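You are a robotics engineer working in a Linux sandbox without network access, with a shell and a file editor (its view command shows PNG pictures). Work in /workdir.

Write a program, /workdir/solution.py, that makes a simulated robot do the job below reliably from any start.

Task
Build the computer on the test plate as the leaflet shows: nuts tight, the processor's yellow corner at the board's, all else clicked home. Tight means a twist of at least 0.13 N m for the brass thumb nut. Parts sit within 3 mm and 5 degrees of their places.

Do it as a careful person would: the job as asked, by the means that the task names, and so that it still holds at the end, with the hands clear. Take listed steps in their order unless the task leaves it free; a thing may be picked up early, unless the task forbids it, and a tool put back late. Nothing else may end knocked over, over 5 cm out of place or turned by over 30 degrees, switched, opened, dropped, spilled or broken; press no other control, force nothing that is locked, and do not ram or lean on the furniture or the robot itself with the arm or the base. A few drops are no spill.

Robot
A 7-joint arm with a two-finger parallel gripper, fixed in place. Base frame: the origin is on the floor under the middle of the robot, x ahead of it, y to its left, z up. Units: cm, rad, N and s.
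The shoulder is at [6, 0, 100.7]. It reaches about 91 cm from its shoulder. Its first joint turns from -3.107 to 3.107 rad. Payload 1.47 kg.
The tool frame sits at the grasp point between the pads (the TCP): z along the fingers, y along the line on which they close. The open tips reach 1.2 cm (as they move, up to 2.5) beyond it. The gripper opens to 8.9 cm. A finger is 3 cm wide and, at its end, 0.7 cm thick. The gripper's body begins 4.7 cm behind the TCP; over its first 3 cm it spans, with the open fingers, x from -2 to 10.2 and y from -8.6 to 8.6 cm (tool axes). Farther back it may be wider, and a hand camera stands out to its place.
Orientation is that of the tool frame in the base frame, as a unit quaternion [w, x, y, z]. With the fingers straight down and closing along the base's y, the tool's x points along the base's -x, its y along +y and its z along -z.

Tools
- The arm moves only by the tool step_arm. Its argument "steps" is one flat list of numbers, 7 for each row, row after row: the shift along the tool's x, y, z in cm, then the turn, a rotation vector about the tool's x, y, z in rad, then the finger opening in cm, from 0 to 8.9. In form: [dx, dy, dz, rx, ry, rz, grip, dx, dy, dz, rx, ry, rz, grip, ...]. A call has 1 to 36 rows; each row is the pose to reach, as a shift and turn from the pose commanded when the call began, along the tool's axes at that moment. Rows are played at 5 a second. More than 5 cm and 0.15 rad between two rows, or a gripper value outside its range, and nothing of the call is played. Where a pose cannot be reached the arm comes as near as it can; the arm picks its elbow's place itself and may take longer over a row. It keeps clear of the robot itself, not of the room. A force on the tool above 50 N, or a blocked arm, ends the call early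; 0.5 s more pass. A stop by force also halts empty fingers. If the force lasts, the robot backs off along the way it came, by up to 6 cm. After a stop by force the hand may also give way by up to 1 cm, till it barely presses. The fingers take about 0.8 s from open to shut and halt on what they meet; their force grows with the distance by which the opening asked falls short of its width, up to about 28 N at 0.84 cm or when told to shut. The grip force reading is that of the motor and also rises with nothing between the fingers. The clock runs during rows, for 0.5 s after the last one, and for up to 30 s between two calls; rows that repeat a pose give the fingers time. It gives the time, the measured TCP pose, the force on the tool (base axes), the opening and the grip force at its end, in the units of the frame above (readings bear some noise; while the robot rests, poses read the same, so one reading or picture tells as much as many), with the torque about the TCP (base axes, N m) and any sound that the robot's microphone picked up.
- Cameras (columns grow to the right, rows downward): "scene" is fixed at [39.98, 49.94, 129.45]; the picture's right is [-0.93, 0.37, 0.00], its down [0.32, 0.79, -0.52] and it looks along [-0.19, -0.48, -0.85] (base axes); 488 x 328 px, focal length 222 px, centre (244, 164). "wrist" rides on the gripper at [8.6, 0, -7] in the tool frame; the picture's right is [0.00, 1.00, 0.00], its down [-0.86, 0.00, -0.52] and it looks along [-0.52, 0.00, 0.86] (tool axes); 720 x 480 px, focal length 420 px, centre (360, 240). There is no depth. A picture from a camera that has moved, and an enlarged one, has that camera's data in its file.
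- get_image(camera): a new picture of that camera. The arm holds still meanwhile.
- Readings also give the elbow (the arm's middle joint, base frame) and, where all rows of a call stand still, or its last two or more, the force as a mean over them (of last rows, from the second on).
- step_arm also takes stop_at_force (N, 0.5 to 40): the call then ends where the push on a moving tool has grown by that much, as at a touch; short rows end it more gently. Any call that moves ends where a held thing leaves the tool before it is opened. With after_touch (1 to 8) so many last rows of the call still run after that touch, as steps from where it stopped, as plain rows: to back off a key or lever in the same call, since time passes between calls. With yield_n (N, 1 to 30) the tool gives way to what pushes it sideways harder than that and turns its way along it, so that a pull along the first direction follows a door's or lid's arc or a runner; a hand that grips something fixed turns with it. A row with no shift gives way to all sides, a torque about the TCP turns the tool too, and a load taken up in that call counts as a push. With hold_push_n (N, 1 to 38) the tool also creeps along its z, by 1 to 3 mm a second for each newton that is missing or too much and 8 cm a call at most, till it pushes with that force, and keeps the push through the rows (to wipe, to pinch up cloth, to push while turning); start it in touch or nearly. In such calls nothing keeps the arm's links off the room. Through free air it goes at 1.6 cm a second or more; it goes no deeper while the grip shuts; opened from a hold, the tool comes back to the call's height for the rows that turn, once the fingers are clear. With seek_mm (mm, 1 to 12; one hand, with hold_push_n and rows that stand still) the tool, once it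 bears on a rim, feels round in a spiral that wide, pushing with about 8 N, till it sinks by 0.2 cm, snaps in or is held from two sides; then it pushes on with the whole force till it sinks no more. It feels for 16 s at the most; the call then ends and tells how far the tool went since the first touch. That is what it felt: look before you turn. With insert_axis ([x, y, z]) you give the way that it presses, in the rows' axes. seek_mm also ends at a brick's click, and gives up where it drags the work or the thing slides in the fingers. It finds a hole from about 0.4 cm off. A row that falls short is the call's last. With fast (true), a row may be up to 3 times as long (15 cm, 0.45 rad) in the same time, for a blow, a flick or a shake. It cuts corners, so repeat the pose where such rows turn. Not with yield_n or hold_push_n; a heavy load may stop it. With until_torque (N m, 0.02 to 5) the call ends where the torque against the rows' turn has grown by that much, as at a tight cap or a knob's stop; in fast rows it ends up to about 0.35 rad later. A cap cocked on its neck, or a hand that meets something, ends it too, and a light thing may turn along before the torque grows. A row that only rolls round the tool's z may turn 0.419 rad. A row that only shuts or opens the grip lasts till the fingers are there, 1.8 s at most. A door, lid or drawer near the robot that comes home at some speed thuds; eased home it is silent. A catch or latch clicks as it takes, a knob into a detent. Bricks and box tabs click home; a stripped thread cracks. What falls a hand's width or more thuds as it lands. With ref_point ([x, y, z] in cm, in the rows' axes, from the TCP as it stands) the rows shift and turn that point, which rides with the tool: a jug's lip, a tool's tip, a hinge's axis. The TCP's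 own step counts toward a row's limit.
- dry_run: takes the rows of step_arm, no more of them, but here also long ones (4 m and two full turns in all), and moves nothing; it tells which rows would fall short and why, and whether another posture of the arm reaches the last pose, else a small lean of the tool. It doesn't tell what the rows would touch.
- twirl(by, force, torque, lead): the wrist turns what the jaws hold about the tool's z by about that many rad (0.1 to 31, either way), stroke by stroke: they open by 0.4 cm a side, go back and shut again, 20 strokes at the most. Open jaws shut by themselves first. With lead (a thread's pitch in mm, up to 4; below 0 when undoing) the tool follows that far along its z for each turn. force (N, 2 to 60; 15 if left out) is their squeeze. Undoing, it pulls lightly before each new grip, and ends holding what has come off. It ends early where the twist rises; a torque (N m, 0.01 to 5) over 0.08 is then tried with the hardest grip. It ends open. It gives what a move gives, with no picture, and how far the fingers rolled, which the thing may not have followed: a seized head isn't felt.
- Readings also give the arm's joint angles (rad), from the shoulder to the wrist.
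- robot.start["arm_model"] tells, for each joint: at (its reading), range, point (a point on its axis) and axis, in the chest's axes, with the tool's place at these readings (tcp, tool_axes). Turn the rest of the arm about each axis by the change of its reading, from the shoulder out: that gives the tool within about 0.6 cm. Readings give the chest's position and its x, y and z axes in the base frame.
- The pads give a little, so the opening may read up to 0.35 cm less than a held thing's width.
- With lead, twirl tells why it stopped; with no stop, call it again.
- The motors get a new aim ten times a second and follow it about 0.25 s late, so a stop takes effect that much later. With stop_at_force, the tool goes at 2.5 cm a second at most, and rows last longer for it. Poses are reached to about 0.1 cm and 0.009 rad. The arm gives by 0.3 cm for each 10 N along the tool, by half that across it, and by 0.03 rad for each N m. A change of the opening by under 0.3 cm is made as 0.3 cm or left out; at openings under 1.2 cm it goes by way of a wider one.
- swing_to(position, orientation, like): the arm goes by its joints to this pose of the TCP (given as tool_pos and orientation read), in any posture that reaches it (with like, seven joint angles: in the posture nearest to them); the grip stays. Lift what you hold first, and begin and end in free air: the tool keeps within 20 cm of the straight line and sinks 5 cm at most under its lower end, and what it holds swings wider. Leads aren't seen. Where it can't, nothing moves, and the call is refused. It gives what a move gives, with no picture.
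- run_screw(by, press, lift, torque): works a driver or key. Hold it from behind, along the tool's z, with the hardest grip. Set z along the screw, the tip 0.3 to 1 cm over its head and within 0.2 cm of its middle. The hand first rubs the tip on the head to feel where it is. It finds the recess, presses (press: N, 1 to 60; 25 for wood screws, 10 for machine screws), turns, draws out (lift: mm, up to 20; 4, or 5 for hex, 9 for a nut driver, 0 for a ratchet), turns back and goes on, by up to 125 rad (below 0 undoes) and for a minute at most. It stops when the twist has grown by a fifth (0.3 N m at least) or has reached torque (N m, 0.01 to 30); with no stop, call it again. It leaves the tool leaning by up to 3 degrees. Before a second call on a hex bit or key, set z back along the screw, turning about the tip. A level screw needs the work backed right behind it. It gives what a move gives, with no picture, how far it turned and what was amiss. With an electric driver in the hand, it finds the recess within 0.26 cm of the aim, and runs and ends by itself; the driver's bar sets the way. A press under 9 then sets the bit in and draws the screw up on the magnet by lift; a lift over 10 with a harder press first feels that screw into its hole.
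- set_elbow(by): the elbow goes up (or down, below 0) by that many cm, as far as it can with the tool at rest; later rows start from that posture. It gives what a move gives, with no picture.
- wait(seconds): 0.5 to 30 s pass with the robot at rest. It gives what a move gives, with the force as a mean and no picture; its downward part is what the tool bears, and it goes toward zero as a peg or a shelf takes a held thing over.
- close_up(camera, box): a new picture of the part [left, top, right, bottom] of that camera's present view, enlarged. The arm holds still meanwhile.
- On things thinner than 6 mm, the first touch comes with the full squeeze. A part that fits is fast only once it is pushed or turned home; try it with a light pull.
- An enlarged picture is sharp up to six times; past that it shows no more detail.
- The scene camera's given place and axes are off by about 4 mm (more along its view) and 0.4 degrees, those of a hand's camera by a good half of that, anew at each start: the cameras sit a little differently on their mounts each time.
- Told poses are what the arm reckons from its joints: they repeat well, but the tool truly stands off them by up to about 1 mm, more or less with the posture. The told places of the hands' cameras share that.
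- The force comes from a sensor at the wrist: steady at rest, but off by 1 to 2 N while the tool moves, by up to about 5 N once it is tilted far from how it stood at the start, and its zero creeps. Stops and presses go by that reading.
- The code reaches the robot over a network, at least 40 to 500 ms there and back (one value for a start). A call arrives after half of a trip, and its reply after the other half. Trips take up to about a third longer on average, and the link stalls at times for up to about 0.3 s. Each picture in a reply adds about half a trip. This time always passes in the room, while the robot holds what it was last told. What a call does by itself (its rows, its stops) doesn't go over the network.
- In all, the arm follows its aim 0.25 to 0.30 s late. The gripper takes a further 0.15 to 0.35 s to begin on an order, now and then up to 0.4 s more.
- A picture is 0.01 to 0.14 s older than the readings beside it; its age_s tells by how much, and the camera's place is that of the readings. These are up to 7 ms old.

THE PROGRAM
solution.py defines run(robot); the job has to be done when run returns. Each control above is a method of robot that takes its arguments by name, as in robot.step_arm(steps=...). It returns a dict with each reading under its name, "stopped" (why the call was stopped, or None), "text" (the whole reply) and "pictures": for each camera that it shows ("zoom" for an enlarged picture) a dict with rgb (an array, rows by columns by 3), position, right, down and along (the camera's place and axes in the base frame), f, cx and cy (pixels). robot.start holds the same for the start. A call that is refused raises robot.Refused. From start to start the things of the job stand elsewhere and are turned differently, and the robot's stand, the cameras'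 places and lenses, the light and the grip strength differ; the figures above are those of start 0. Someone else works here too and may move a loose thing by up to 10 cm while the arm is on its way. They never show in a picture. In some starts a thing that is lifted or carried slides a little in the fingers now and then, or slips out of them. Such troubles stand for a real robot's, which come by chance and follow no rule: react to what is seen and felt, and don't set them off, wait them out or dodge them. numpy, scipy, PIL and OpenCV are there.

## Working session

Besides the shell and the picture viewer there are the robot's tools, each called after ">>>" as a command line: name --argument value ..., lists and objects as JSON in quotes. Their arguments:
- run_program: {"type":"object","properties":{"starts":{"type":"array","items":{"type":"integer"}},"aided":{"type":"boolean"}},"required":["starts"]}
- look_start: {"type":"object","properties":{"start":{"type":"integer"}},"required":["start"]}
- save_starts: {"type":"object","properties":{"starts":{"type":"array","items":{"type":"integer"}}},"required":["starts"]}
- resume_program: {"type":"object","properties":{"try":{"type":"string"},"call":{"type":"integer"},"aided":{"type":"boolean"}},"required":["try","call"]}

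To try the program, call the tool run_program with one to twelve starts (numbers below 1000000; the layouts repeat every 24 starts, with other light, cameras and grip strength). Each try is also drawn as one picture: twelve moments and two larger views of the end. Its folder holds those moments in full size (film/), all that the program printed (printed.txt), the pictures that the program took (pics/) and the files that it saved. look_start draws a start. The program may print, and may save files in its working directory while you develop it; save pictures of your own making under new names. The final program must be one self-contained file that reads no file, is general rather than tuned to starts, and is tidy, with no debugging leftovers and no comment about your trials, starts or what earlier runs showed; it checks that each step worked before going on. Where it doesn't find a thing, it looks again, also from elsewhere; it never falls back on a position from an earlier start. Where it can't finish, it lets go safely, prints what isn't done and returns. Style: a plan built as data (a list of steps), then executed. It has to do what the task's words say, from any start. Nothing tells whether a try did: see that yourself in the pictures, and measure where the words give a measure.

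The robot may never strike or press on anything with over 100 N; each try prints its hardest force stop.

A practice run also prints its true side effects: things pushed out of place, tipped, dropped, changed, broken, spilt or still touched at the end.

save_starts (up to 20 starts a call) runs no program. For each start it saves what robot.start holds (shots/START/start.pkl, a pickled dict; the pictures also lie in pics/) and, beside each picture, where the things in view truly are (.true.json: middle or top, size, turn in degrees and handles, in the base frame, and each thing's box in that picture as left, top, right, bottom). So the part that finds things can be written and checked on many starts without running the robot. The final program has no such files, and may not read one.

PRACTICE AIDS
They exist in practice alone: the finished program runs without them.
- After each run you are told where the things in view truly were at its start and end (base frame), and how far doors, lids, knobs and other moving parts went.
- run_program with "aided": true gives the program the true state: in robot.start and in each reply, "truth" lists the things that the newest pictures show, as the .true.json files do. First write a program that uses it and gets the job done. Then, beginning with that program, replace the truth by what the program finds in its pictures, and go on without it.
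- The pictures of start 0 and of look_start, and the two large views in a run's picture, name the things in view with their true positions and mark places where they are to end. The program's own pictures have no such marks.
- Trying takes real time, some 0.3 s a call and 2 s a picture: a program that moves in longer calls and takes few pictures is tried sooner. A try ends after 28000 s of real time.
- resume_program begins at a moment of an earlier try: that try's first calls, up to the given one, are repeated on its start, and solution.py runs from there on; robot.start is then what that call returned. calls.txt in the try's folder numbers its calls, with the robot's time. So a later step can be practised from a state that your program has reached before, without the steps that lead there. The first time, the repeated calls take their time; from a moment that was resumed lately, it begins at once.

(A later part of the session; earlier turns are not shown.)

```bash
cd /workdir/dev; cat src/10_geometry.py src/20_shapes.py
```

```text
"""Builds the computer on the test plate, in the order of the leaflet.

Things are found by fitting the outlines of their models to wrist pictures. Grasps and
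put-downs are chosen against a height map of the bench. Each part is lined up with its
seat in one picture of both, pushed home, and checked by sound, touch and sight.
Lengths are in cm, angles in rad; a pose is a 4 x 4 matrix.
"""
from collections import namedtuple
from functools import lru_cache
from itertools import cycle, product

import cv2
import numpy as np
from scipy.spatial.transform import Rotation

# ------------------------------------------------------------------ geometry

X, Y, Z = np.eye(3)


def pose(position=(0, 0, 0), axes=np.eye(3)):
    matrix = np.eye(4)
    matrix[:3, :3], matrix[:3, 3] = axes, position
    return matrix


def spin(vector):
    """The pose that turns by a rotation vector."""
    return pose(axes=cv2.Rodrigues(np.asarray(vector, float))[0])


def at(x=0.0, y=0.0, z=0.0, yaw=0.0):
    return pose((x, y, z)) @ spin(Z * yaw)


def inverse(frame):
    return pose(-frame[:3, 3] @ frame[:3, :3], frame[:3, :3].T)


def place(frame, points):
    return np.asarray(points) @ frame[:3, :3].T + frame[:3, 3]


def turned(frame, vector, pivot):
    """The frame turned about a point, by a rotation vector in the base's axes."""
    return pose(pivot) @ spin(vector) @ pose(-np.asarray(pivot)) @ frame


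def turn_of(frame):
    return Rotation.from_matrix(frame[:3, :3]).as_rotvec()


def apart(a, b):
    """Distance and angle between two poses."""
    return np.linalg.norm(a[:3, 3] - b[:3, 3]), np.linalg.norm(turn_of(inverse(a) @ b))


def unit(vectors):
    return vectors / (np.linalg.norm(vectors, axis=-1, keepdims=True) + 1e-12)


def wrap(angle):
    return (angle + np.pi) % (2 * np.pi) - np.pi


def corners(low, high):
    return np.array(list(product(*zip(low, high))), float)


def spaced(length, spacing):
    """Fractions from 0 to 1 that divide a length into steps no longer than the spacing."""
    return np.linspace(0, 1, int(np.ceil(abs(length) / spacing - 1e-9)) + 1)


# ------------------------------------------------------------------ models of the things

# A cue says how the inside of an outline differs from the outside, as weights of the
# channels of a view: lightness, redness, greenness, yellowness and lack of colour.
LIGHT, RED, GREEN, YELLOW, GREY = np.eye(5)
DARK, PURPLE, BLUE = -LIGHT, -GREEN, -YELLOW
NOT_BLUE, NOT_GREEN, NOT_RED = YELLOW, -GREEN, -RED

# The patch of colour by which a thing is first noticed, and how strong that colour is at least.
Mark = namedtuple("Mark", "cue centre width area least", defaults=[-np.inf])
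# A block of a part that the fingers may pinch across one axis, where along it, from which sides,
# and by how much the opening may then read less than the block's width.
Hold = namedtuple("Hold", "axis low high shifts cost sides slack", defaults=[(0,), 0.0, (Z,), 0.4])


class Shape:
    """Edge points for the camera, and solids for the hand to keep clear of."""

    def __init__(self, spacing, mark, holds=(), symmetry=1, rests=(Z,), feel=None):
        self.spacing, self.mark, self.holds = spacing, mark, holds
        self.other_marks = {}     # its marks when other directions than the usual one point up
        self.symmetry = symmetry  # how many turns about z leave it the same
        self.rests = rests        # its directions that can point up when it lies still, the usual one first
        self.feel = feel          # a point on its top that a fingertip can touch or press
        self.edges = np.zeros((0, 21))
        self.solids = []  # the corners of its blocks and drums
        self.cores = []   # the limits of blocks just inside those

    def edge(self, start, end, face_a, face_b, inward, cue, rounding=0.0, count=None):
        """An edge is seen as an outline where just one of its two faces is in view."""
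        count = count or max(2, round(np.linalg.norm(end - start) / self.spacing))
        rows = [np.r_[start + (end - start) * share, unit(end - start), face_a, face_b, inward, cue, rounding]
                for share in 0.1 + 0.8 * (np.arange(count) + 0.5) / count]
        self.edges = np.vstack([self.edges, rows])

    def face(self, cue, points, normal=Z, count=None):
        points = np.array(points, float)
        for start, end in zip(points, np.roll(points, -1, axis=0)):
            inward = unit(np.cross(normal, end - start))
            inward *= np.sign(inward @ (points.mean(axis=0) - start))
            self.edge(start, end, normal, np.zeros(3), inward, cue, count=count)

    def patch(self, cue, x, y, z, length, width, normal=Z):
        signs = [(-1, -1), (1, -1), (1, 1), (-1, 1)]
        self.face(cue, [(x + i * length / 2, y + j * width / 2, z) for i, j in signs], normal)

    def disc(self, cue, x, y, z, radius, count=12, normal=Z):
        ring = np.arange(count) * 2 * np.pi / count
        outer = radius / np.cos(np.pi / count)
        self.face(cue, [(x + outer * np.cos(a), y + outer * np.sin(a), z) for a in ring], normal, count=1)

    def box(self, cue, x, y, z, length, width, rounding=0.0):
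        """A block around (x, y) between the two heights z; without a cue it is only solid."""
        limits = np.array([(x - length / 2, y - width / 2, z[0]), (x + length / 2, y + width / 2, z[1])])
        self.solids.append(corners(*limits))
        self.cores.append(limits + [[0.03 + rounding], [-0.03 - rounding]])
        if cue is None:
            return
        for along, i, j in product(range(3), (0, 1), (0, 1)):
            first, second = (along + 1) % 3, (along + 2) % 3
            start, end = limits.copy()
            start[first] = end[first] = limits[i, first]
            start[second] = end[second] = limits[j, second]
            face_a, face_b = np.eye(3)[first] * (2 * i - 1), np.eye(3)[second] * (2 * j - 1)
            self.edge(start, end, face_a, face_b, -face_a - face_b, cue, rounding)

    def drum(self, cue, x, y, z, radius, count=16):
        half = np.pi / count
        ring = [np.array([np.cos(a), np.sin(a), 0]) for a in np.arange(2 * count + 1) * half]
        self.solids.append(np.array([(x, y, height) + radius * out for out in ring[::2] for height in z]))
        self.cores.append(np.array([(x - 0.69 * radius, y - 0.69 * radius, z[0] + 0.03),
                                    (x + 0.69 * radius, y + 0.69 * radius, z[1] - 0.03)]))
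        if cue is None:
            return
        for before, out, after in zip(ring[::2], ring[1::2], ring[2::2]):
            foot, head = [(x, y, height) + radius * out for height in z]
            self.edge(foot, head, before, after, -out, cue)
            for rim, cap in ((foot, -Z), (head, Z)):
                along = 0.01 * np.cross(Z, out)
                self.edge(rim - along, rim + along, out, cap, -out - cap, cue, count=1)

    def include(self, other, frame):
        edges = other.edges.copy()
        edges[:, :15] = (edges[:, :15].reshape(-1, 5, 3) @ frame[:3, :3].T).reshape(-1, 15)
        edges[:, :3] += frame[:3, 3]
        self.edges = np.vstack([self.edges, edges])
        self.cores += [np.sort(place(frame, core), axis=0) for core in other.cores]

    @property
    def outline(self):
        return np.vstack(self.solids)

    @property
    def hulls(self):
        return [(solid.min(axis=0), solid.max(axis=0)) for solid in self.solids]

    @property
    def radius(self):
        return np.linalg.norm(self.outline - self.mark.centre, axis=1).max()

    def variants(self, frame):
        """All poses that look the same as this one."""
        return [frame @ at(yaw=2 * np.pi * k / self.symmetry) for k in range(self.symmetry)]

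    def resting(self, up):
        """The pose in which it lies on z = 0 with this direction of its own pointing up."""
        turn = spin(unit(np.cross(up, Z) + 1e-6 * X) * np.arccos(up @ Z))
        return at(z=-place(turn, self.outline)[:, 2].min()) @ turn


STUDS = [(9.5, 8.5), (-9.5, 8.5), (9.5, -8.5), (-9.5, -8.5)]
PLATE_TOP, STUD_TOP, BOARD_LEVEL, HOLDER_TOP, REST_LEVEL = 0.8, 3.0, 2.16, 0.8, 2.66
ROUND = 24


def plate_shape():
    shape = Shape(1.2, Mark(YELLOW, (0, 9.4, PLATE_TOP), 1.6, 19, 0.45), feel=(0, 0, PLATE_TOP))
    shape.box(NOT_BLUE, 0, 0, (0, PLATE_TOP), 23, 21, rounding=0.1)
    for _ in range(3):
        shape.patch(YELLOW, 0, 9.4, PLATE_TOP, 12, 1.6)
    for x, y in STUDS:
        shape.drum(YELLOW, x, y, (PLATE_TOP, 2.0), 0.42, count=8)
        shape.drum(YELLOW, x, y, (2.0, STUD_TOP - 0.1), 0.2, count=8)
    return shape


def board_shape():
    """Its origin lies in the middle of its upper face."""
    holds = [Hold(1, (-2, -7.19, 0.04), (2, -3.91, 0.62))]
    shape = Shape(0.9, Mark(GREEN, (0, 0, 0), 16, 330), holds)
    shape.box(GREEN, 0, 0, (-0.16, 0), 21, 19)
    for x, y in STUDS:
        shape.disc(LIGHT, x, y, 0, 0.56, count=16)
    capacitors = ([(x, 6.3) for x in range(-2, 4)] + [(-5, 3.4 + 0.9 * k) for k in range(4)]
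                  + [(-9.2, -2 + 1.2 * k) for k in range(4)])
    for x, y in capacitors:
        shape.drum(None, x, y, (0, 0.57), 0.3)
        shape.disc(LIGHT, x, y, 0.57, 0.29, count=6)
    shape.box(None, 0.5, 2, (0, 0.5), 4.4, 4.4)
    shape.patch(NOT_GREEN, 0.5, 2, 0.48, 4.4, 4.4)
    shape.face(RED, [(-2.5, -1, 0), (-1.25, -1, 0), (-2.5, 0.25, 0)])
    for y in (-4.3, -6.8):
        shape.box(BLUE, 0, y, (0, 0.62), 14, 0.78, rounding=0.08)
        for x in (-7.17, 7.17):
            shape.box(None, x, y, (0, 1.17), 0.41, 0.67)
            shape.patch(LIGHT, x, y, 1.17, 0.41, 0.67)
    shape.box(NOT_GREEN, -7.2, 1.2, (0, 0.72), 0.67, 8.94, rounding=0.08)
    shape.box(BLUE, -4.4, -1.7, (0, 1.56), 2.2, 2.2)
    shape.drum(NOT_GREEN, 6, -1.3, (0, 0.52), 1.19)
    for x in (-3.05, 4.05):
        shape.drum(NOT_GREEN, x, 2, (0, 0.77), 0.39, count=8)
        shape.drum(None, x, 2, (0.77, 1.74), 0.16)
    for x, width, top in [(-3.1, 1.7, 2.67), (-1, 1.7, 2.97), (1.1, 1.7, 2.67), (3.1, 1.4, 1.57)]:
        shape.box(None, x, 8.3, (0, top), width, 2.4)
        shape.patch(LIGHT, x, 8.3, top, width, 2.4)
    shape.box(NOT_GREEN + LIGHT, 9.2, 1.5, (0, 1.1), 1.3, 5.4, rounding=0.05)
    shape.box(None, 6.2, 4.8, (0, 1.26), 1.53, 0.79)
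    shape.patch(LIGHT, 6.2, 4.8, 1.26, 1.53, 0.79)
    return shape


def nut_shape():
    holds = [Hold(1, (-0.3, -0.93, 0.75), (0.3, 0.93, 2.08)),
             Hold(1, (-0.83, -0.93, 1.18), (0.83, 0.93, 2.08), shifts=(0, -0.55, 0.55), sides=(X,)),
             Hold(1, (-0.3, -0.93, 1.18), (0.3, 0.93, 2.0), sides=(-Z,)),
             Hold(1, (-0.3, -0.93, 1.18), (0.3, 0.93, 2.0), shifts=(-0.9, 0.9), cost=3, sides=(Z, -Z)),
             Hold(1, (-0.3, -0.63, 0), (0.3, 0.63, 1.1), shifts=(0, -0.9, 0.9), cost=3, sides=(-Z,))]
    shape = Shape(0.3, Mark(YELLOW, (0, 0, 1.6), 1.8, 3.2, 0.25), holds, symmetry=ROUND, rests=(Z, X, -Z))
    shape.drum(NOT_BLUE, 0, 0, (0, 1.18), 0.63)
    shape.drum(NOT_BLUE, 0, 0, (1.18, 2.08), 0.91)
    shape.disc(RED + YELLOW + LIGHT / 2, 0, 0, 2.08, 0.9, count=24)
    shape.disc(DARK, 0, 0, 0, 0.19, count=24, normal=-Z)
    return shape


def processor_shape():
    holds = ([Hold(axis, (-1.63, -1.63, 0.15), (1.63, 1.63, 0.43)) for axis in (0, 1)]
             + [Hold(axis, (-1.88, -1.88, 0), (1.88, 1.88, 0.43), sides=(-Z,)) for axis in (0, 1)])
    shape = Shape(0.35, Mark(LIGHT, (0, 0, 0.43), 3.2, 10.5), holds, rests=(Z, -Z), feel=(0, 0, 0.43))
    shape.other_marks[0, 0, -1] = Mark(GREEN + LIGHT / 2, (0, 0, 0), 3.7, 14)
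    shape.box(None, 0, 0, (0, 0.15), 3.75, 3.75)
    shape.patch(GREEN + LIGHT, 0, 0, 0, 3.75, 3.75, normal=-Z)
    shape.box(None, 0, 0, (0.15, 0.43), 3.25, 3.25)
    shape.patch(LIGHT, 0, 0, 0.41, 3.25, 3.25)
    shape.face(YELLOW, [(-1.55, -1.55, 0.43), (-0.65, -1.55, 0.43), (-1.55, -0.65, 0.43)], count=7)
    return shape


def cell_shape():
    holds = [Hold(1, (-0.3, -1, 0), (0.3, 1, 0.32), sides=(Z, -Z))]
    shape = Shape(0.3, Mark(LIGHT, (0, 0, 0.16), 2, 3.1), holds, symmetry=ROUND, rests=(Z, -Z, X), feel=(0, 0, 0.32))
    shape.drum(None, 0, 0, (0, 0.32), 1.0)
    shape.disc(LIGHT, 0, 0, 0.31, 0.99, count=36)
    shape.disc(LIGHT, 0, 0, 0.01, 0.99, count=36, normal=-Z)
    return shape


def print_shape(cue, sizes, symmetry):
    shape = Shape(max(sizes[0]) / 7, Mark(cue, (0, 0, 0), 0, 0), symmetry=symmetry)
    shape.box(None, 0, 0, (-0.1, -0.01), 0.65, 0.65)
    for length, width in sizes:
        shape.patch(cue, 0, 0, 0, length, width)
    return shape


def sink_shape():
    holds = [Hold(axis, (-2.8, -2.8, 1.4), (2.8, 2.8, 3.0), cost=cost) for axis, cost in ((1, 0), (0, 1))]
    shape = Shape(0.45, Mark(NOT_BLUE, (0, 0, 2.6), 5.6, 38), holds, symmetry=2, feel=(0, 0, 3))
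    shape.box(None, 0, 0, (0, 2.55), 5.2, 5.2)
    shape.box(GREY + DARK / 2, 0, 0, (2.55, 3.0), 5.6, 5.6, rounding=0.05)
    for y in (-2.55, 2.55):
        shape.edge(np.array([-2.5, y, 3]), np.array([2.5, y, 3]), Z, 0 * Z, -Y * np.sign(y), LIGHT)
    for x in (-3.5, 3.5):
        shape.box(GREY + DARK / 2, x, 0, (0, 0.39), 1.6, 1.4, rounding=0.03)
    return shape


def fan_shape():
    holds = [Hold(1, (-2.5, -2.5, 0.5), (2.5, 2.5, 1.5))]
    shape = Shape(0.5, Mark(LIGHT, (0, 0, 1.4), 1.7, 2.3), holds, symmetry=4, feel=(0, 0, 1.5))
    shape.box(GREY + DARK / 2, 0, 0, (0, 1.5), 5, 5, rounding=0.05)
    shape.disc(LIGHT, 0, 0, 1.49, 0.84, count=30)
    return shape


def memory_shape():
    holds = [Hold(1, (-1.5, -0.3, 1.6), (1.5, 0.3, 3.2), shifts=(0, -2, 2)),
             Hold(1, (-1.5, -0.3, 2.25), (1.5, 0.3, 3.2), cost=3),
             Hold(2, (-1.5, -0.3, 0), (1.5, 0.3, 3.2), shifts=(0, -2, 2, -4, 4), sides=(Y, -Y), slack=1)]
    shape = Shape(0.6, Mark(RED, (0, 0, 2.4), 1.0, 16, 0.2), holds, rests=(Z, Y, -Y), feel=(0, 0, 3.2))
    shape.box(None, 0, 0, (0, 3.1), 13.3, 0.13)
    shape.box(RED, 0, 0, (0.75, 3.2), 12.7, 0.6, rounding=0.05)
    shape.face(NOT_RED, [(-5.6, -0.3, 1.3), (-0.7, -0.3, 1.3), (-0.7, -0.3, 2.6), (-5.6, -0.3, 2.6)], -Y)
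    for side, (z, inward) in product((Y, -Y), ((0.02, Z), (0.42, -Z))):
        shape.edge(0.07 * side + (-6.5, 0, z), 0.07 * side + (6.5, 0, z), side, 0 * X, inward, YELLOW + LIGHT / 2, count=8)
    for x in (-6.35, 6.35):
        shape.edge(np.array([x, -0.25, 3.18]), np.array([x, 0.25, 3.18]), Z, 0 * X, -X * np.sign(x), RED, count=4)
    return shape


def dongle_shape():
    holds = [Hold(axis, (-0.85, -0.45, 2.5), (0.85, 0.45, 4.2), cost=cost, sides=(Z, X, Y))
             for axis, cost in ((1, 0), (0, 0.5))]
    shape = Shape(0.2, Mark(PURPLE, (0, 0, 2.9), 1.4, 3.2), holds, rests=(Z, X, Y), feel=(0, 0, 4.2))
    shape.box(PURPLE, 0, 0, (1.2, 4.2), 1.7, 0.9, rounding=0.2)
    shape.spacing = 0.6
    shape.box(GREY + LIGHT, 0, 0, (0, 1.2), 1.2, 0.45)
    return shape


def module_shape():
    holds = [Hold(0, (-0.59, -1.5, 1.9), (0.59, 1.5, 3.6)),
             Hold(1, (-0.59, -2.3, 2.2), (0.59, 2.3, 3.6), shifts=(0, -0.4, 0.4), cost=0.5, sides=(X, Z)),
             Hold(1, (-0.6, -2.62, 0.92), (0.6, 2.62, 1.59), cost=1, sides=(X, Z, -Z)),
             Hold(2, (-0.46, -1.5, 0), (0.46, 1.5, 3.6), cost=1, sides=(X,))]
    shape = Shape(0.35, Mark(YELLOW, (0, 0, 2.6), 2, 9.5, 0.45), holds, symmetry=2, rests=(X, Z, -Z), feel=(0, 0, 3.6))
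    shape.box(LIGHT, 0, 0, (0, 0.92), 0.93, 5.0, rounding=0.03)
    shape.box(LIGHT, 0, 0, (0.92, 1.59), 1.2, 5.24, rounding=0.05)
    shape.box(YELLOW, 0, 0, (1.59, 3.6), 1.18, 4.6, rounding=0.05)
    for x in (-0.59, 0.59):
        shape.edge(np.array([x, -2.3, 1.6]), np.array([x, 2.3, 1.6]), X * np.sign(x), 0 * X, Z, YELLOW)
    return shape


def card_shape():
    """Its circuit board lies in the plane x = 0, with its own heat sink on the +x side."""
    holds = [Hold(0, (-0.08, -1.4, 3.7), (0.92, 1.4, 5.4), shifts=(0, -1.4, 1.4)),
             Hold(2, (0.1, -1.4, 1.6), (0.92, 1.4, 5.4), shifts=(0, -1.4, 1.4), sides=(X,)),
             Hold(2, (-0.08, -1.4, 0), (0.8, 1.4, 5.8), shifts=(0, -2, 2), sides=(-X,))]
    shape = Shape(0.5, Mark(BLUE, (0, 0, 3.3), 5, 40), holds, rests=(Z, X, -X), feel=(0, 0, 5.8))
    shape.other_marks[1, 0, 0] = Mark(DARK, (0.92, 0, 3.5), 3.8, 23)
    shape.box(None, 0, 0, (0, 0.65), 0.16, 8.3)
    shape.box(BLUE, 0, 0, (0.65, 5.8), 0.16, 10)
    shape.edges = shape.edges[shape.edges[:, 2] > 0.7]
    for side in (X, -X):
        shape.edge(0.08 * side + (0, -4, 0.36), 0.08 * side + (0, 4, 0.36), side, 0 * X, Z, BLUE, count=8)
    shape.box(GREY + DARK, 0.5, 0, (1.6, 5.36), 0.84, 6)
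    shape.box(None, 0.41, 4.4, (1.9, 5.5), 0.67, 1.2)
    shape.face(LIGHT, [(0.08, 3.8, 5.5), (0.75, 3.8, 5.5), (0.75, 5, 5.5), (0.08, 5, 5.5)], count=4)
    for low, high in ((2, 3.6), (3.95, 5.5)):
        shape.face(LIGHT, [(0.75, 3.78, low), (0.75, 5, low), (0.75, 5, high), (0.75, 3.78, high)], X)
    return shape


PLATE, BOARD, NUT = plate_shape(), board_shape(), nut_shape()
PROCESSOR, CELL, SINK, FAN = processor_shape(), cell_shape(), sink_shape(), fan_shape()
MEMORY, DONGLE, MODULE, CARD = memory_shape(), dongle_shape(), module_shape(), card_shape()

# Parts whose two faces differ only by a print: the print, where it is, how far it may be turned,
# the contrast that it has at least, and the part's axis about which the faces change places.
PRINTS = {
    CELL: (print_shape(DARK, [(0.65, 0.09), (0.09, 0.65)], 4), at(z=0.32), np.pi, 0.17, X),
    MEMORY: (print_shape(NOT_RED, [(4.9, 1.3)], 2), at(-3.15, -0.3, 1.95) @ spin(X * np.pi / 2), 0, 0.4, Z),
}

# The pockets of the parts holder, whose origin is in the middle of its upper face.
POCKETS = {
    "processor": (PROCESSOR, at(7.8, -5.5, 1)),
    "coin cell": (CELL, at(7.8, 0.5, 1)),
    "first memory module": (MEMORY, at(-3.2, -6.2)),
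    "second memory module": (MEMORY, at(-3.2, -2.2)),
    "dongle": (DONGLE, at(7.8, 6.2)),
    "graphics card": (CARD, at(-3.2, 6.2, 0, -np.pi / 2)),
}


def holder_shape(stocked):
    shape = Shape(0.8, Mark(RED, (-3.2, -2.2, 2.4), 1.0, 16, 0.2))
    shape.box(NOT_BLUE, 0, 0, (-HOLDER_TOP, 0), 22, 17, rounding=0.05)
    for y, post in ((-6.2, 6.77), (-2.2, 6.77), (6.2, 5.16)):
        shape.box(None, -3.2, y, (0, 0.62), 2 * post, 0.7)
        for x in (-post, post):
            shape.box(None, x - 3.2, y, (0, 1.75), 0.65, 0.75)
    shape.box(None, -3.2, 1.8, (0, 0.5), 5.6, 1.55)
    shape.box(None, 7.8, 6.2, (0, 0.7), 1.8, 1.05)
    shape.box(None, 7.8, -5.5, (0, 1), 2.4, 2.4)
    shape.drum(None, 7.8, 0.5, (0, 1), 0.6)
    for part, frame in POCKETS.values() if stocked else ():
        shape.include(part, frame)
    return shape


HOLDER, STOCKED_HOLDER = holder_shape(False), holder_shape(True)


class Thing:
    """A thing of the job. It moves along with its host: the thing it sits on, or the arm."""

    def __init__(self, name, shape, frame, host=None):
        self.name, self.shape, self.host = name, shape, host
        self.pose = frame

    @property
    def pose(self):
        return self.host.pose @ self.offset if self.host else self.offset

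    @pose.setter
    def pose(self, frame):
        self.offset = inverse(self.host.pose) @ frame if self.host else frame

    @property
    def centre(self):
        return place(self.pose, self.shape.mark.centre)

    def put_on(self, host):
        frame, self.host = self.pose, host
        self.pose = frame
```

```bash
cd /workdir/dev; cat src/30_vision.py
```

```text
# ------------------------------------------------------------------ the hand

PAD = 1.45  # half the width of a finger
CAMERA = pose((8.53, 0, -7.03), np.array([[0, 1, 0], [-0.8558, 0, -0.5173], [-0.5173, 0, 0.8558]]).T)


def tip_reach(gap):
    """How far beyond the TCP the fingertips are at this opening."""
    return np.interp(gap, [0, 1.2, 2, 3, 4, 5.5, 7, 8.9], [2.42, 2.51, 2.51, 2.47, 2.38, 2.18, 1.83, 1.19])


def finger_blocks(gap, opened=None):
    """The blocks that the fingers fill, or sweep between two openings, in the tool's frame."""
    tip, outer = tip_reach(gap), (opened or gap) / 2
    sections = [(PAD, 0.73, 0, 1.85), (PAD, 1.3, 1.85, 3.9), (1.1, 2.2, 3.9, 5.5), (1.1, 3.6, 5.5, 7.2)]
    return [((-half, side * gap / 2, tip - end), (half, side * (outer + thickness), tip - start))
            for half, thickness, start, end in sections for side in (-1, 1)]


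# ------------------------------------------------------------------ vision

# How firmly a pose is known before a fit: cm along, then rad about, three axes.
LYING = (2, 2, 0.02, 0.002, 0.002, 0.3)
LEANING = (2, 2, 0.4, 0.15, 0.15, 0.3)
FREE_HEIGHT = (2, 2, 3, 0.002, 0.002, 0.3)


class View:
    """One wrist picture. All views share the error of the camera's mount."""

    def __init__(self, picture, tcp, gap, mount):
        axes = Rotation.from_matrix(np.transpose([picture["right"], picture["down"], picture["along"]])).as_matrix()
        self.tool = pose(tcp, axes @ CAMERA[:3, :3].T)
        self.told, self.mount = self.tool @ CAMERA, mount
        self.f, self.middle = picture["f"], np.array([picture["cx"], picture["cy"]]) - 0.5
        self.rgb, self.layers = picture["rgb"], {}
        self.smooth = np.float16(cv2.GaussianBlur(self.rgb.astype(np.float32), (0, 0), 0.7))
        self.clear = np.pad(np.ones(np.subtract(self.rgb.shape[:2], 8), np.uint8), 4)
        for block in finger_blocks(gap):
            outline = cv2.convexHull(self.project(place(self.tool, corners(*block)))[0].astype(np.int32))
            cv2.fillConvexPoly(self.clear, outline, 0)
            cv2.polylines(self.clear, [outline], True, 0, 8)

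    @property
    def camera(self):
        return self.told @ self.mount

    def project(self, points):
        local = place(inverse(self.camera), points)
        depth = np.maximum(local[..., 2], 0.5)
        return self.f * local[..., :2] / depth[..., None] + self.middle, depth

    def on_level(self, pixel, level):
        camera = self.camera
        ray = camera[:3, :3] @ np.r_[(pixel - self.middle) / self.f, 1]
        return camera[:3, 3] + ray * (level - camera[2, 3]) / min(ray[2], -0.05)

    def index(self, pixels):
        """Row and column of the nearest pixels; the picture's border is never clear."""
        rounded = np.clip(np.rint(pixels), 0, np.subtract(self.clear.shape[::-1], 1)).astype(int)
        return rounded[..., 1], rounded[..., 0]

    def shows(self, thing):
        return self.clear[self.index(self.project(place(thing.pose, thing.shape.outline))[0])].any()

    def channels(self, blur=0.7):
        """The channels that cues refer to, blurred by so many pixels; much blurred ones at half the size."""
        if blur not in self.layers:
            stride = 1 + (blur > 2)
            red, green, blue = cv2.split(cv2.GaussianBlur(self.rgb.astype(np.float32), (0, 0), blur)[::stride, ::stride])
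            total = red + green + blue + 30
            hues = [2 * (red - green) / total, 2 * (2 * green - red - blue) / total,
                    1.5 * (red + green - 2 * blue) / total]
            self.layers[blur] = np.float16(cv2.merge([0.45 * np.log(total), *hues, -np.hypot(hues[1], hues[2])]))
        return self.layers[blur]

    def values(self, pixels, blur):
        """The channels at these pixels, blurred by about so much, and whether the pixels are in the clear."""
        layer = self.channels(0.7 * 2 ** max(0, round(np.log2(blur / 0.7))))
        (rows, columns), stride = self.index(pixels), round(len(self.clear) / len(layer))
        return np.float32(layer[rows // stride, columns // stride]), self.clear[rows, columns]

    def outline(self, shape, frame, others=(), limit=None):
        """The shape's outline from here: points, pixels, inward normals in the picture, cues."""
        eye = self.camera[:3, 3]
        edges = shape.edges
        sight = place(inverse(frame), eye) - edges[:, :3]
        first, second = ((edges[:, k:k + 3] * unit(sight)).sum(1) for k in (6, 9))
        keep = np.where(edges[:, 9:12].any(axis=1), (first > 0) != (second > 0), first > 0.35)
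        edges, sight = edges[keep], sight[keep]
        if limit and len(edges) > limit:
            chosen = np.linspace(0, len(edges) - 1, limit).astype(int)
            edges, sight = edges[chosen], sight[chosen]
        across = unit(np.cross(edges[:, 3:6], sight))
        across *= np.sign((across * edges[:, 12:15]).sum(1, keepdims=True))
        points = place(frame, edges[:, :3] + edges[:, 20:] * (edges[:, 12:15] - across))
        pixels = self.project(points)[0]
        along = unit(self.project(points + 0.01 * edges[:, 3:6] @ frame[:3, :3].T)[0] - pixels)
        normals = along[:, ::-1] * (1, -1)
        inner = self.project(points + 0.01 * across @ frame[:3, :3].T)[0] - pixels
        normals *= np.sign((inner * normals).sum(1, keepdims=True))
        seen = ~hidden(points, eye, shape.cores, frame)
        for other in others:
            seen[seen] = ~hidden(points[seen], eye, other.shape.hulls, other.pose)
        return points[seen], pixels[seen], normals[seen], edges[seen, 15:20]

    def match(self, thing, others, reach):
        """Looks for each outline point's edge within reach: first by its cue, then finely by colour."""
        outline = self.outline(thing.shape, thing.pose, others)
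        points, pixels, normals, cues = (column[self.clear[self.index(outline[1])] > 0] for column in outline)
        if len(points) == 0:
            return points, pixels, normals, np.zeros(0)
        span = max(3, int(reach * self.f / np.median(self.project(points)[1])))
        steps = np.arange(-span - 4, span + 5)
        probes = [(pixels + aside * normals[:, ::-1] * (1, -1))[:, None] + steps[:, None] * normals[:, None]
                  for aside in (-1.5, 0, 1.5)]
        cue_slopes, colour_slopes = (np.gradient(np.mean([sampled(layer, probe) for probe in probes], axis=0), axis=1)
                                     for layer in (self.channels(), self.smooth))
        slopes = np.einsum("nsc,nc->ns", cue_slopes, cues)
        best = 4 + (slopes * np.exp(-0.5 * (steps / span) ** 2))[:, 4:-4].argmax(axis=1)
        each = np.arange(len(best))
        found = (slopes[each, best] > 0.018) & (abs(steps[best]) < span)
        around = colour_slopes[each[:, None], best[:, None] + np.arange(-3, 4)]
        slopes = np.einsum("nsc,nc->ns", around, around[:, 2:5].sum(axis=1))
        top = 1 + slopes[:, 1:-1].argmax(axis=1)
        before, peak, after = (slopes[each, top + k] for k in (-1, 0, 1))
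        share = np.clip(0.5 * (before - after) / np.minimum(before - 2 * peak + after, -1e-9), -0.5, 0.5)
        return points, pixels, normals, np.where(found, steps[best] + top - 3 + share, np.nan)

    def blobs(self, mark, level):
        """Points at this height where the picture has a patch of about the mark's colour and size."""
        scale = self.f / (self.camera[2, 3] - level)
        shrink = max(1.0, mark.width * scale / 8)
        layer = np.float32(self.channels()) @ np.float32(mark.cue)
        layer = cv2.resize(np.where(self.clear, layer, np.percentile(layer, 25)), None, fx=1 / shrink, fy=1 / shrink,
                           interpolation=cv2.INTER_AREA)
        width = mark.width * scale / shrink
        contrast = cv2.GaussianBlur(layer, (0, 0), width / 6) - cv2.GaussianBlur(layer, (0, 0), width * 1.2)
        found = []
        for threshold in (0.4, 0.2, 0.1):
            patches = (contrast > threshold) & (layer > mark.least)
            _, _, stats, centres = cv2.connectedComponentsWithStats(patches.astype(np.uint8))
            for area, centre in zip(stats[1:, 4] * (shrink / scale) ** 2, (centres[1:] + 0.5) * shrink - 0.5):
                point = self.on_level(centre, level)
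                if (0.3 < area / mark.area < 2.5 and self.clear[self.index(centre)]
                        and all(np.linalg.norm(point - other) > mark.width / 3 for other in found)):
                    found.append(point)
        return found


def sampled(layer, pixels):
    """The layer's values between its pixels."""
    pixels = np.clip(pixels, 0, np.subtract(layer.shape[1::-1], 1.001))
    (x, y), (right, down) = np.moveaxis(pixels.astype(int), -1, 0), np.moveaxis(pixels % 1, -1, 0)[..., None]
    return ((layer[y, x] * (1 - right) + layer[y, x + 1] * right) * (1 - down)
            + (layer[y + 1, x] * (1 - right) + layer[y + 1, x + 1] * right) * down)


def hidden(points, eye, blocks, frame):
    """Which points these blocks, given by their limits in a frame, hide from the eye."""
    back = inverse(frame)
    local = place(back, points)[:, None, None]
    ray = place(back, eye) - local
    crossings = (np.array(blocks) - local) / np.where(abs(ray) < 1e-9, 1e-9, ray)
    enter, leave = crossings.min(axis=2).max(axis=2), crossings.max(axis=2).min(axis=2)
    return ((leave > np.maximum(enter, 0.002)) & (enter < 1)).any(axis=1)


def contrast(shape, frame, views, step, shifts=np.zeros((1, 3))):
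    """How much contrast an outline has, from -1 to 1, with the pose moved by each of the shifts."""
    pivot = place(frame, shape.mark.centre)
    total, count, most = 0, 0, 1
    for view in views:
        _, pixels, normals, cues = view.outline(shape, frame, limit=160)
        middle, depth = view.project(pivot)
        probe = max(1.5, 0.8 * step * view.f / depth)
        moved = pixels + (view.project(pivot + shifts)[0] - middle)[:, None]
        (inner, inner_seen), (outer, outer_seen) = (view.values(moved + side * probe * normals, probe / 2.5)
                                                    for side in (1, -1))
        seen = inner_seen & outer_seen
        total = total + (np.clip(np.einsum("snc,nc->sn", inner - outer, cues) / 0.25, -1, 1) * seen).sum(axis=1)
        count, most = count + seen.sum(axis=1), max(most, len(pixels))
    return total / np.maximum(count, 0.6 * most)


def search(shape, frame, views, step, turns, shifts):
    """Of all these turns and shifts of a pose, the one whose outline has the most contrast: (score, pose)."""
    frames = [turned(frame, turn, place(frame, shape.mark.centre)) for turn in turns]
    scores = np.array([contrast(shape, trial, views, step, shifts) for trial in frames])
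    turn, shift = np.unravel_index(scores.argmax(), scores.shape)
    return scores.max(), pose(shifts[shift]) @ frames[turn]


def sweep(shape, frame, views, span, swing, step):
    """Searches by sliding a pose on its level and turning it about the vertical."""
    line = np.arange(-round(span / step), round(span / step) + 1) * step
    if shape.symmetry > 1 and abs(frame[2, 2]) > 0.9:
        swing = 0 if shape.symmetry == ROUND else min(swing, np.pi / shape.symmetry)
    yaws = swing * (2 * spaced(2 * swing * shape.radius, step) - 1)
    return search(shape, frame, views, step, np.outer(yaws, Z), np.array(list(product(line, line, [0]))))


def tumble(shape, frame, views):
    """Searches by tipping a pose about each of its axes in turn while moving it every way."""
    halves, counts = np.ptp(shape.outline, axis=0) / 2, np.arange(-2, 3)
    levers = np.sqrt((halves ** 2).sum() - halves ** 2)
    for step, axis in product(coarse_step(shape) * np.array([1, 1, 0.7, 0.4]), np.argsort(levers)):
        turns = np.outer(counts * step / levers[axis], frame[:3, axis])
        frame = search(shape, frame, views, step, turns, step * np.array(list(product(counts, repeat=3))))[1]
    return frame


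def fit(things, views, doubts, reach, others=(), axes=np.eye(3), calibrate=False):
    """Refines the things' poses, and if asked the camera's mount, on the edges in the views.

    Gives for each thing the share of its outline in sight that lies on an edge."""
    size = 6 * len(things) + 6
    frame = np.kron(np.eye(2), axes)
    prior = np.zeros((size, size))
    for k, doubt in enumerate(doubts):
        prior[6 * k:6 * k + 6, 6 * k:6 * k + 6] = frame @ np.diag(np.power(doubt, -2.0)) @ frame.T
    prior[-6:, -6:] = np.diag((np.array([0.2, 0.2, 0.4, 0.004, 0.004, 0.004]) * (calibrate or 1e-5)) ** -2.0)
    moved = np.zeros(size)
    for reach in reach * np.array([1, 0.7, 0.5, 0.3, 0.2, 0.1]):
        rows, errors, weights, scales, shares = [], [], [], [], []
        for k, thing in enumerate(things):
            near = [other for other in {*things, *others} - {thing}
                    if np.linalg.norm(other.centre - thing.centre) < other.shape.radius + thing.shape.radius + 3]
            fitting, in_sight = 0, 0
            for view in views:
                points, pixels, normals, offsets = view.match(thing, near, reach)
                in_sight += len(points)
                good = np.isfinite(offsets)
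                points, pixels, normals, offsets = points[good], pixels[good], normals[good], offsets[good]
                camera, pixel_size = view.camera, view.project(points)[1] / view.f
                fitting += (abs(offsets) < np.maximum(1.2, 0.06 / pixel_size)).sum()
                local = np.c_[normals, -(normals * (pixels - view.middle)).sum(axis=1) / view.f]
                slope = local @ camera[:3, :3].T
                row = np.zeros((len(points), size))
                row[:, 6 * k:6 * k + 6] = np.c_[slope, np.cross(points - thing.centre, slope)]
                row[:, -6:] = -np.c_[local, np.cross(place(inverse(camera), points), local)]
                noise = np.maximum(0.025, 0.6 * pixel_size)
                rows.append(row)
                errors.append(offsets * pixel_size)
                weights.append(min(1, 20 / max(len(points), 1)) / noise ** 2)
                scales.append(np.maximum(noise * 1.3, reach / 2))
            shares.append(fitting / max(in_sight, 12))
        rows, errors, weights, scales = map(np.concatenate, (rows, errors, weights, scales))
        step = np.zeros(size)
        for _ in range(4):
            robust = weights / (1 + ((errors - rows @ step) / scales) ** 2) ** 2
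            step = np.linalg.solve(rows.T @ (rows * robust[:, None]) + prior, rows.T @ (errors * robust) - prior @ moved)
        moved += step
        frames = [pose(change[:3]) @ turned(thing.pose, change[3:], thing.centre)
                  for thing, change in zip(things, step.reshape(-1, 6))]
        for thing, frame in zip(things, frames):
            thing.pose = frame
        if calibrate:
            views[0].mount[:] = views[0].mount @ pose(step[-6:-3]) @ spin(step[-3:])
    return shares


def coarse_step(shape):
    return np.clip(shape.radius / 14, 0.2, 1.0)


def refine(thing, views, doubt, others):
    """Fits a thing that is nearly in place. Gives how well it fits, up to 1."""
    step = coarse_step(thing.shape)
    share = fit([thing], views, [doubt], max(step / 2, 0.2), others)[0]
    return (share + contrast(thing.shape, thing.pose, views, step / 2.5)[0]) / 2


def track(thing, views, span, swing, doubt=LYING, others=()):
    """Finds a thing near where it is thought to be. Gives how well it fits there."""
    step = coarse_step(thing.shape)
    frame = sweep(thing.shape, thing.pose, views, span, swing, step)[1]
    thing.pose = sweep(thing.shape, frame, views, step, 1.5 * step / thing.shape.radius, step / 2.5)[1]
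    return refine(thing, views, doubt, others)


def detect(shape, up, views, level, levels, others, doubt):
    """All places where the views may show this shape with this side up, as (quality, thing).

    levels(point) are the heights of what a thing there might lie on; level is a typical one."""
    step, rest, guesses = coarse_step(shape), shape.resting(up), []
    mark = shape.other_marks.get(tuple(up), shape.mark)
    centre = place(rest, mark.centre)
    for view in views:
        for blob in view.blobs(mark, level + centre[2]):
            for height in levels(blob):
                point = view.on_level(view.project(blob)[0], height + centre[2])
                guesses.append(sweep(shape, pose(point - centre) @ rest, [view], 4 * step, np.pi, step))
    found = []
    for score, frame in best_first(guesses):
        if score < 0.2 or len(found) == 16:
            break
        if not any(np.less(apart(frame, twin.pose), (0.6, 0.4)).all() for _, twin in found):
            thing = Thing("", shape, frame)
            found.append((track(thing, [view for view in views if view.shows(thing)], 2 * step, 0.1, doubt, others), thing))
    return found


def best_first(hits):
    return sorted(hits, key=lambda hit: -hit[0])


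def distinct(hits):
    """The best hit of each place."""
    kept = []
    for quality, thing in best_first(hits):
        if all(np.linalg.norm(thing.centre - other.centre) > thing.shape.mark.width for _, other in kept):
            kept.append((quality, thing))
    return kept


def is_new(thing, known):
    alike = (CELL, FAN) if thing.shape is CELL else (thing.shape,)  # the fan's hub looks like the cell
    return all(np.linalg.norm(other.centre - thing.centre) > 1.5 for other in known if other.shape in alike)


def by_print(thing, views):
    """Of the two poses in which a lying part has the same outline, the one that its upper face bears out."""
    sign, where, swing, least, axis = PRINTS[thing.shape]
    frames = thing.pose, turned(thing.pose, thing.pose[:3, :3] @ axis * np.pi, thing.centre)
    face_down, face_up = sorted(frames, key=lambda frame: (frame @ where)[2, 2])
    trace('print', np.array([100 * sweep(sign, face_up @ where, views, 0.16, swing, 0.04)[0]]))
    return face_up if sweep(sign, face_up @ where, views, 0.16, swing, 0.04)[0] > least else face_down
```

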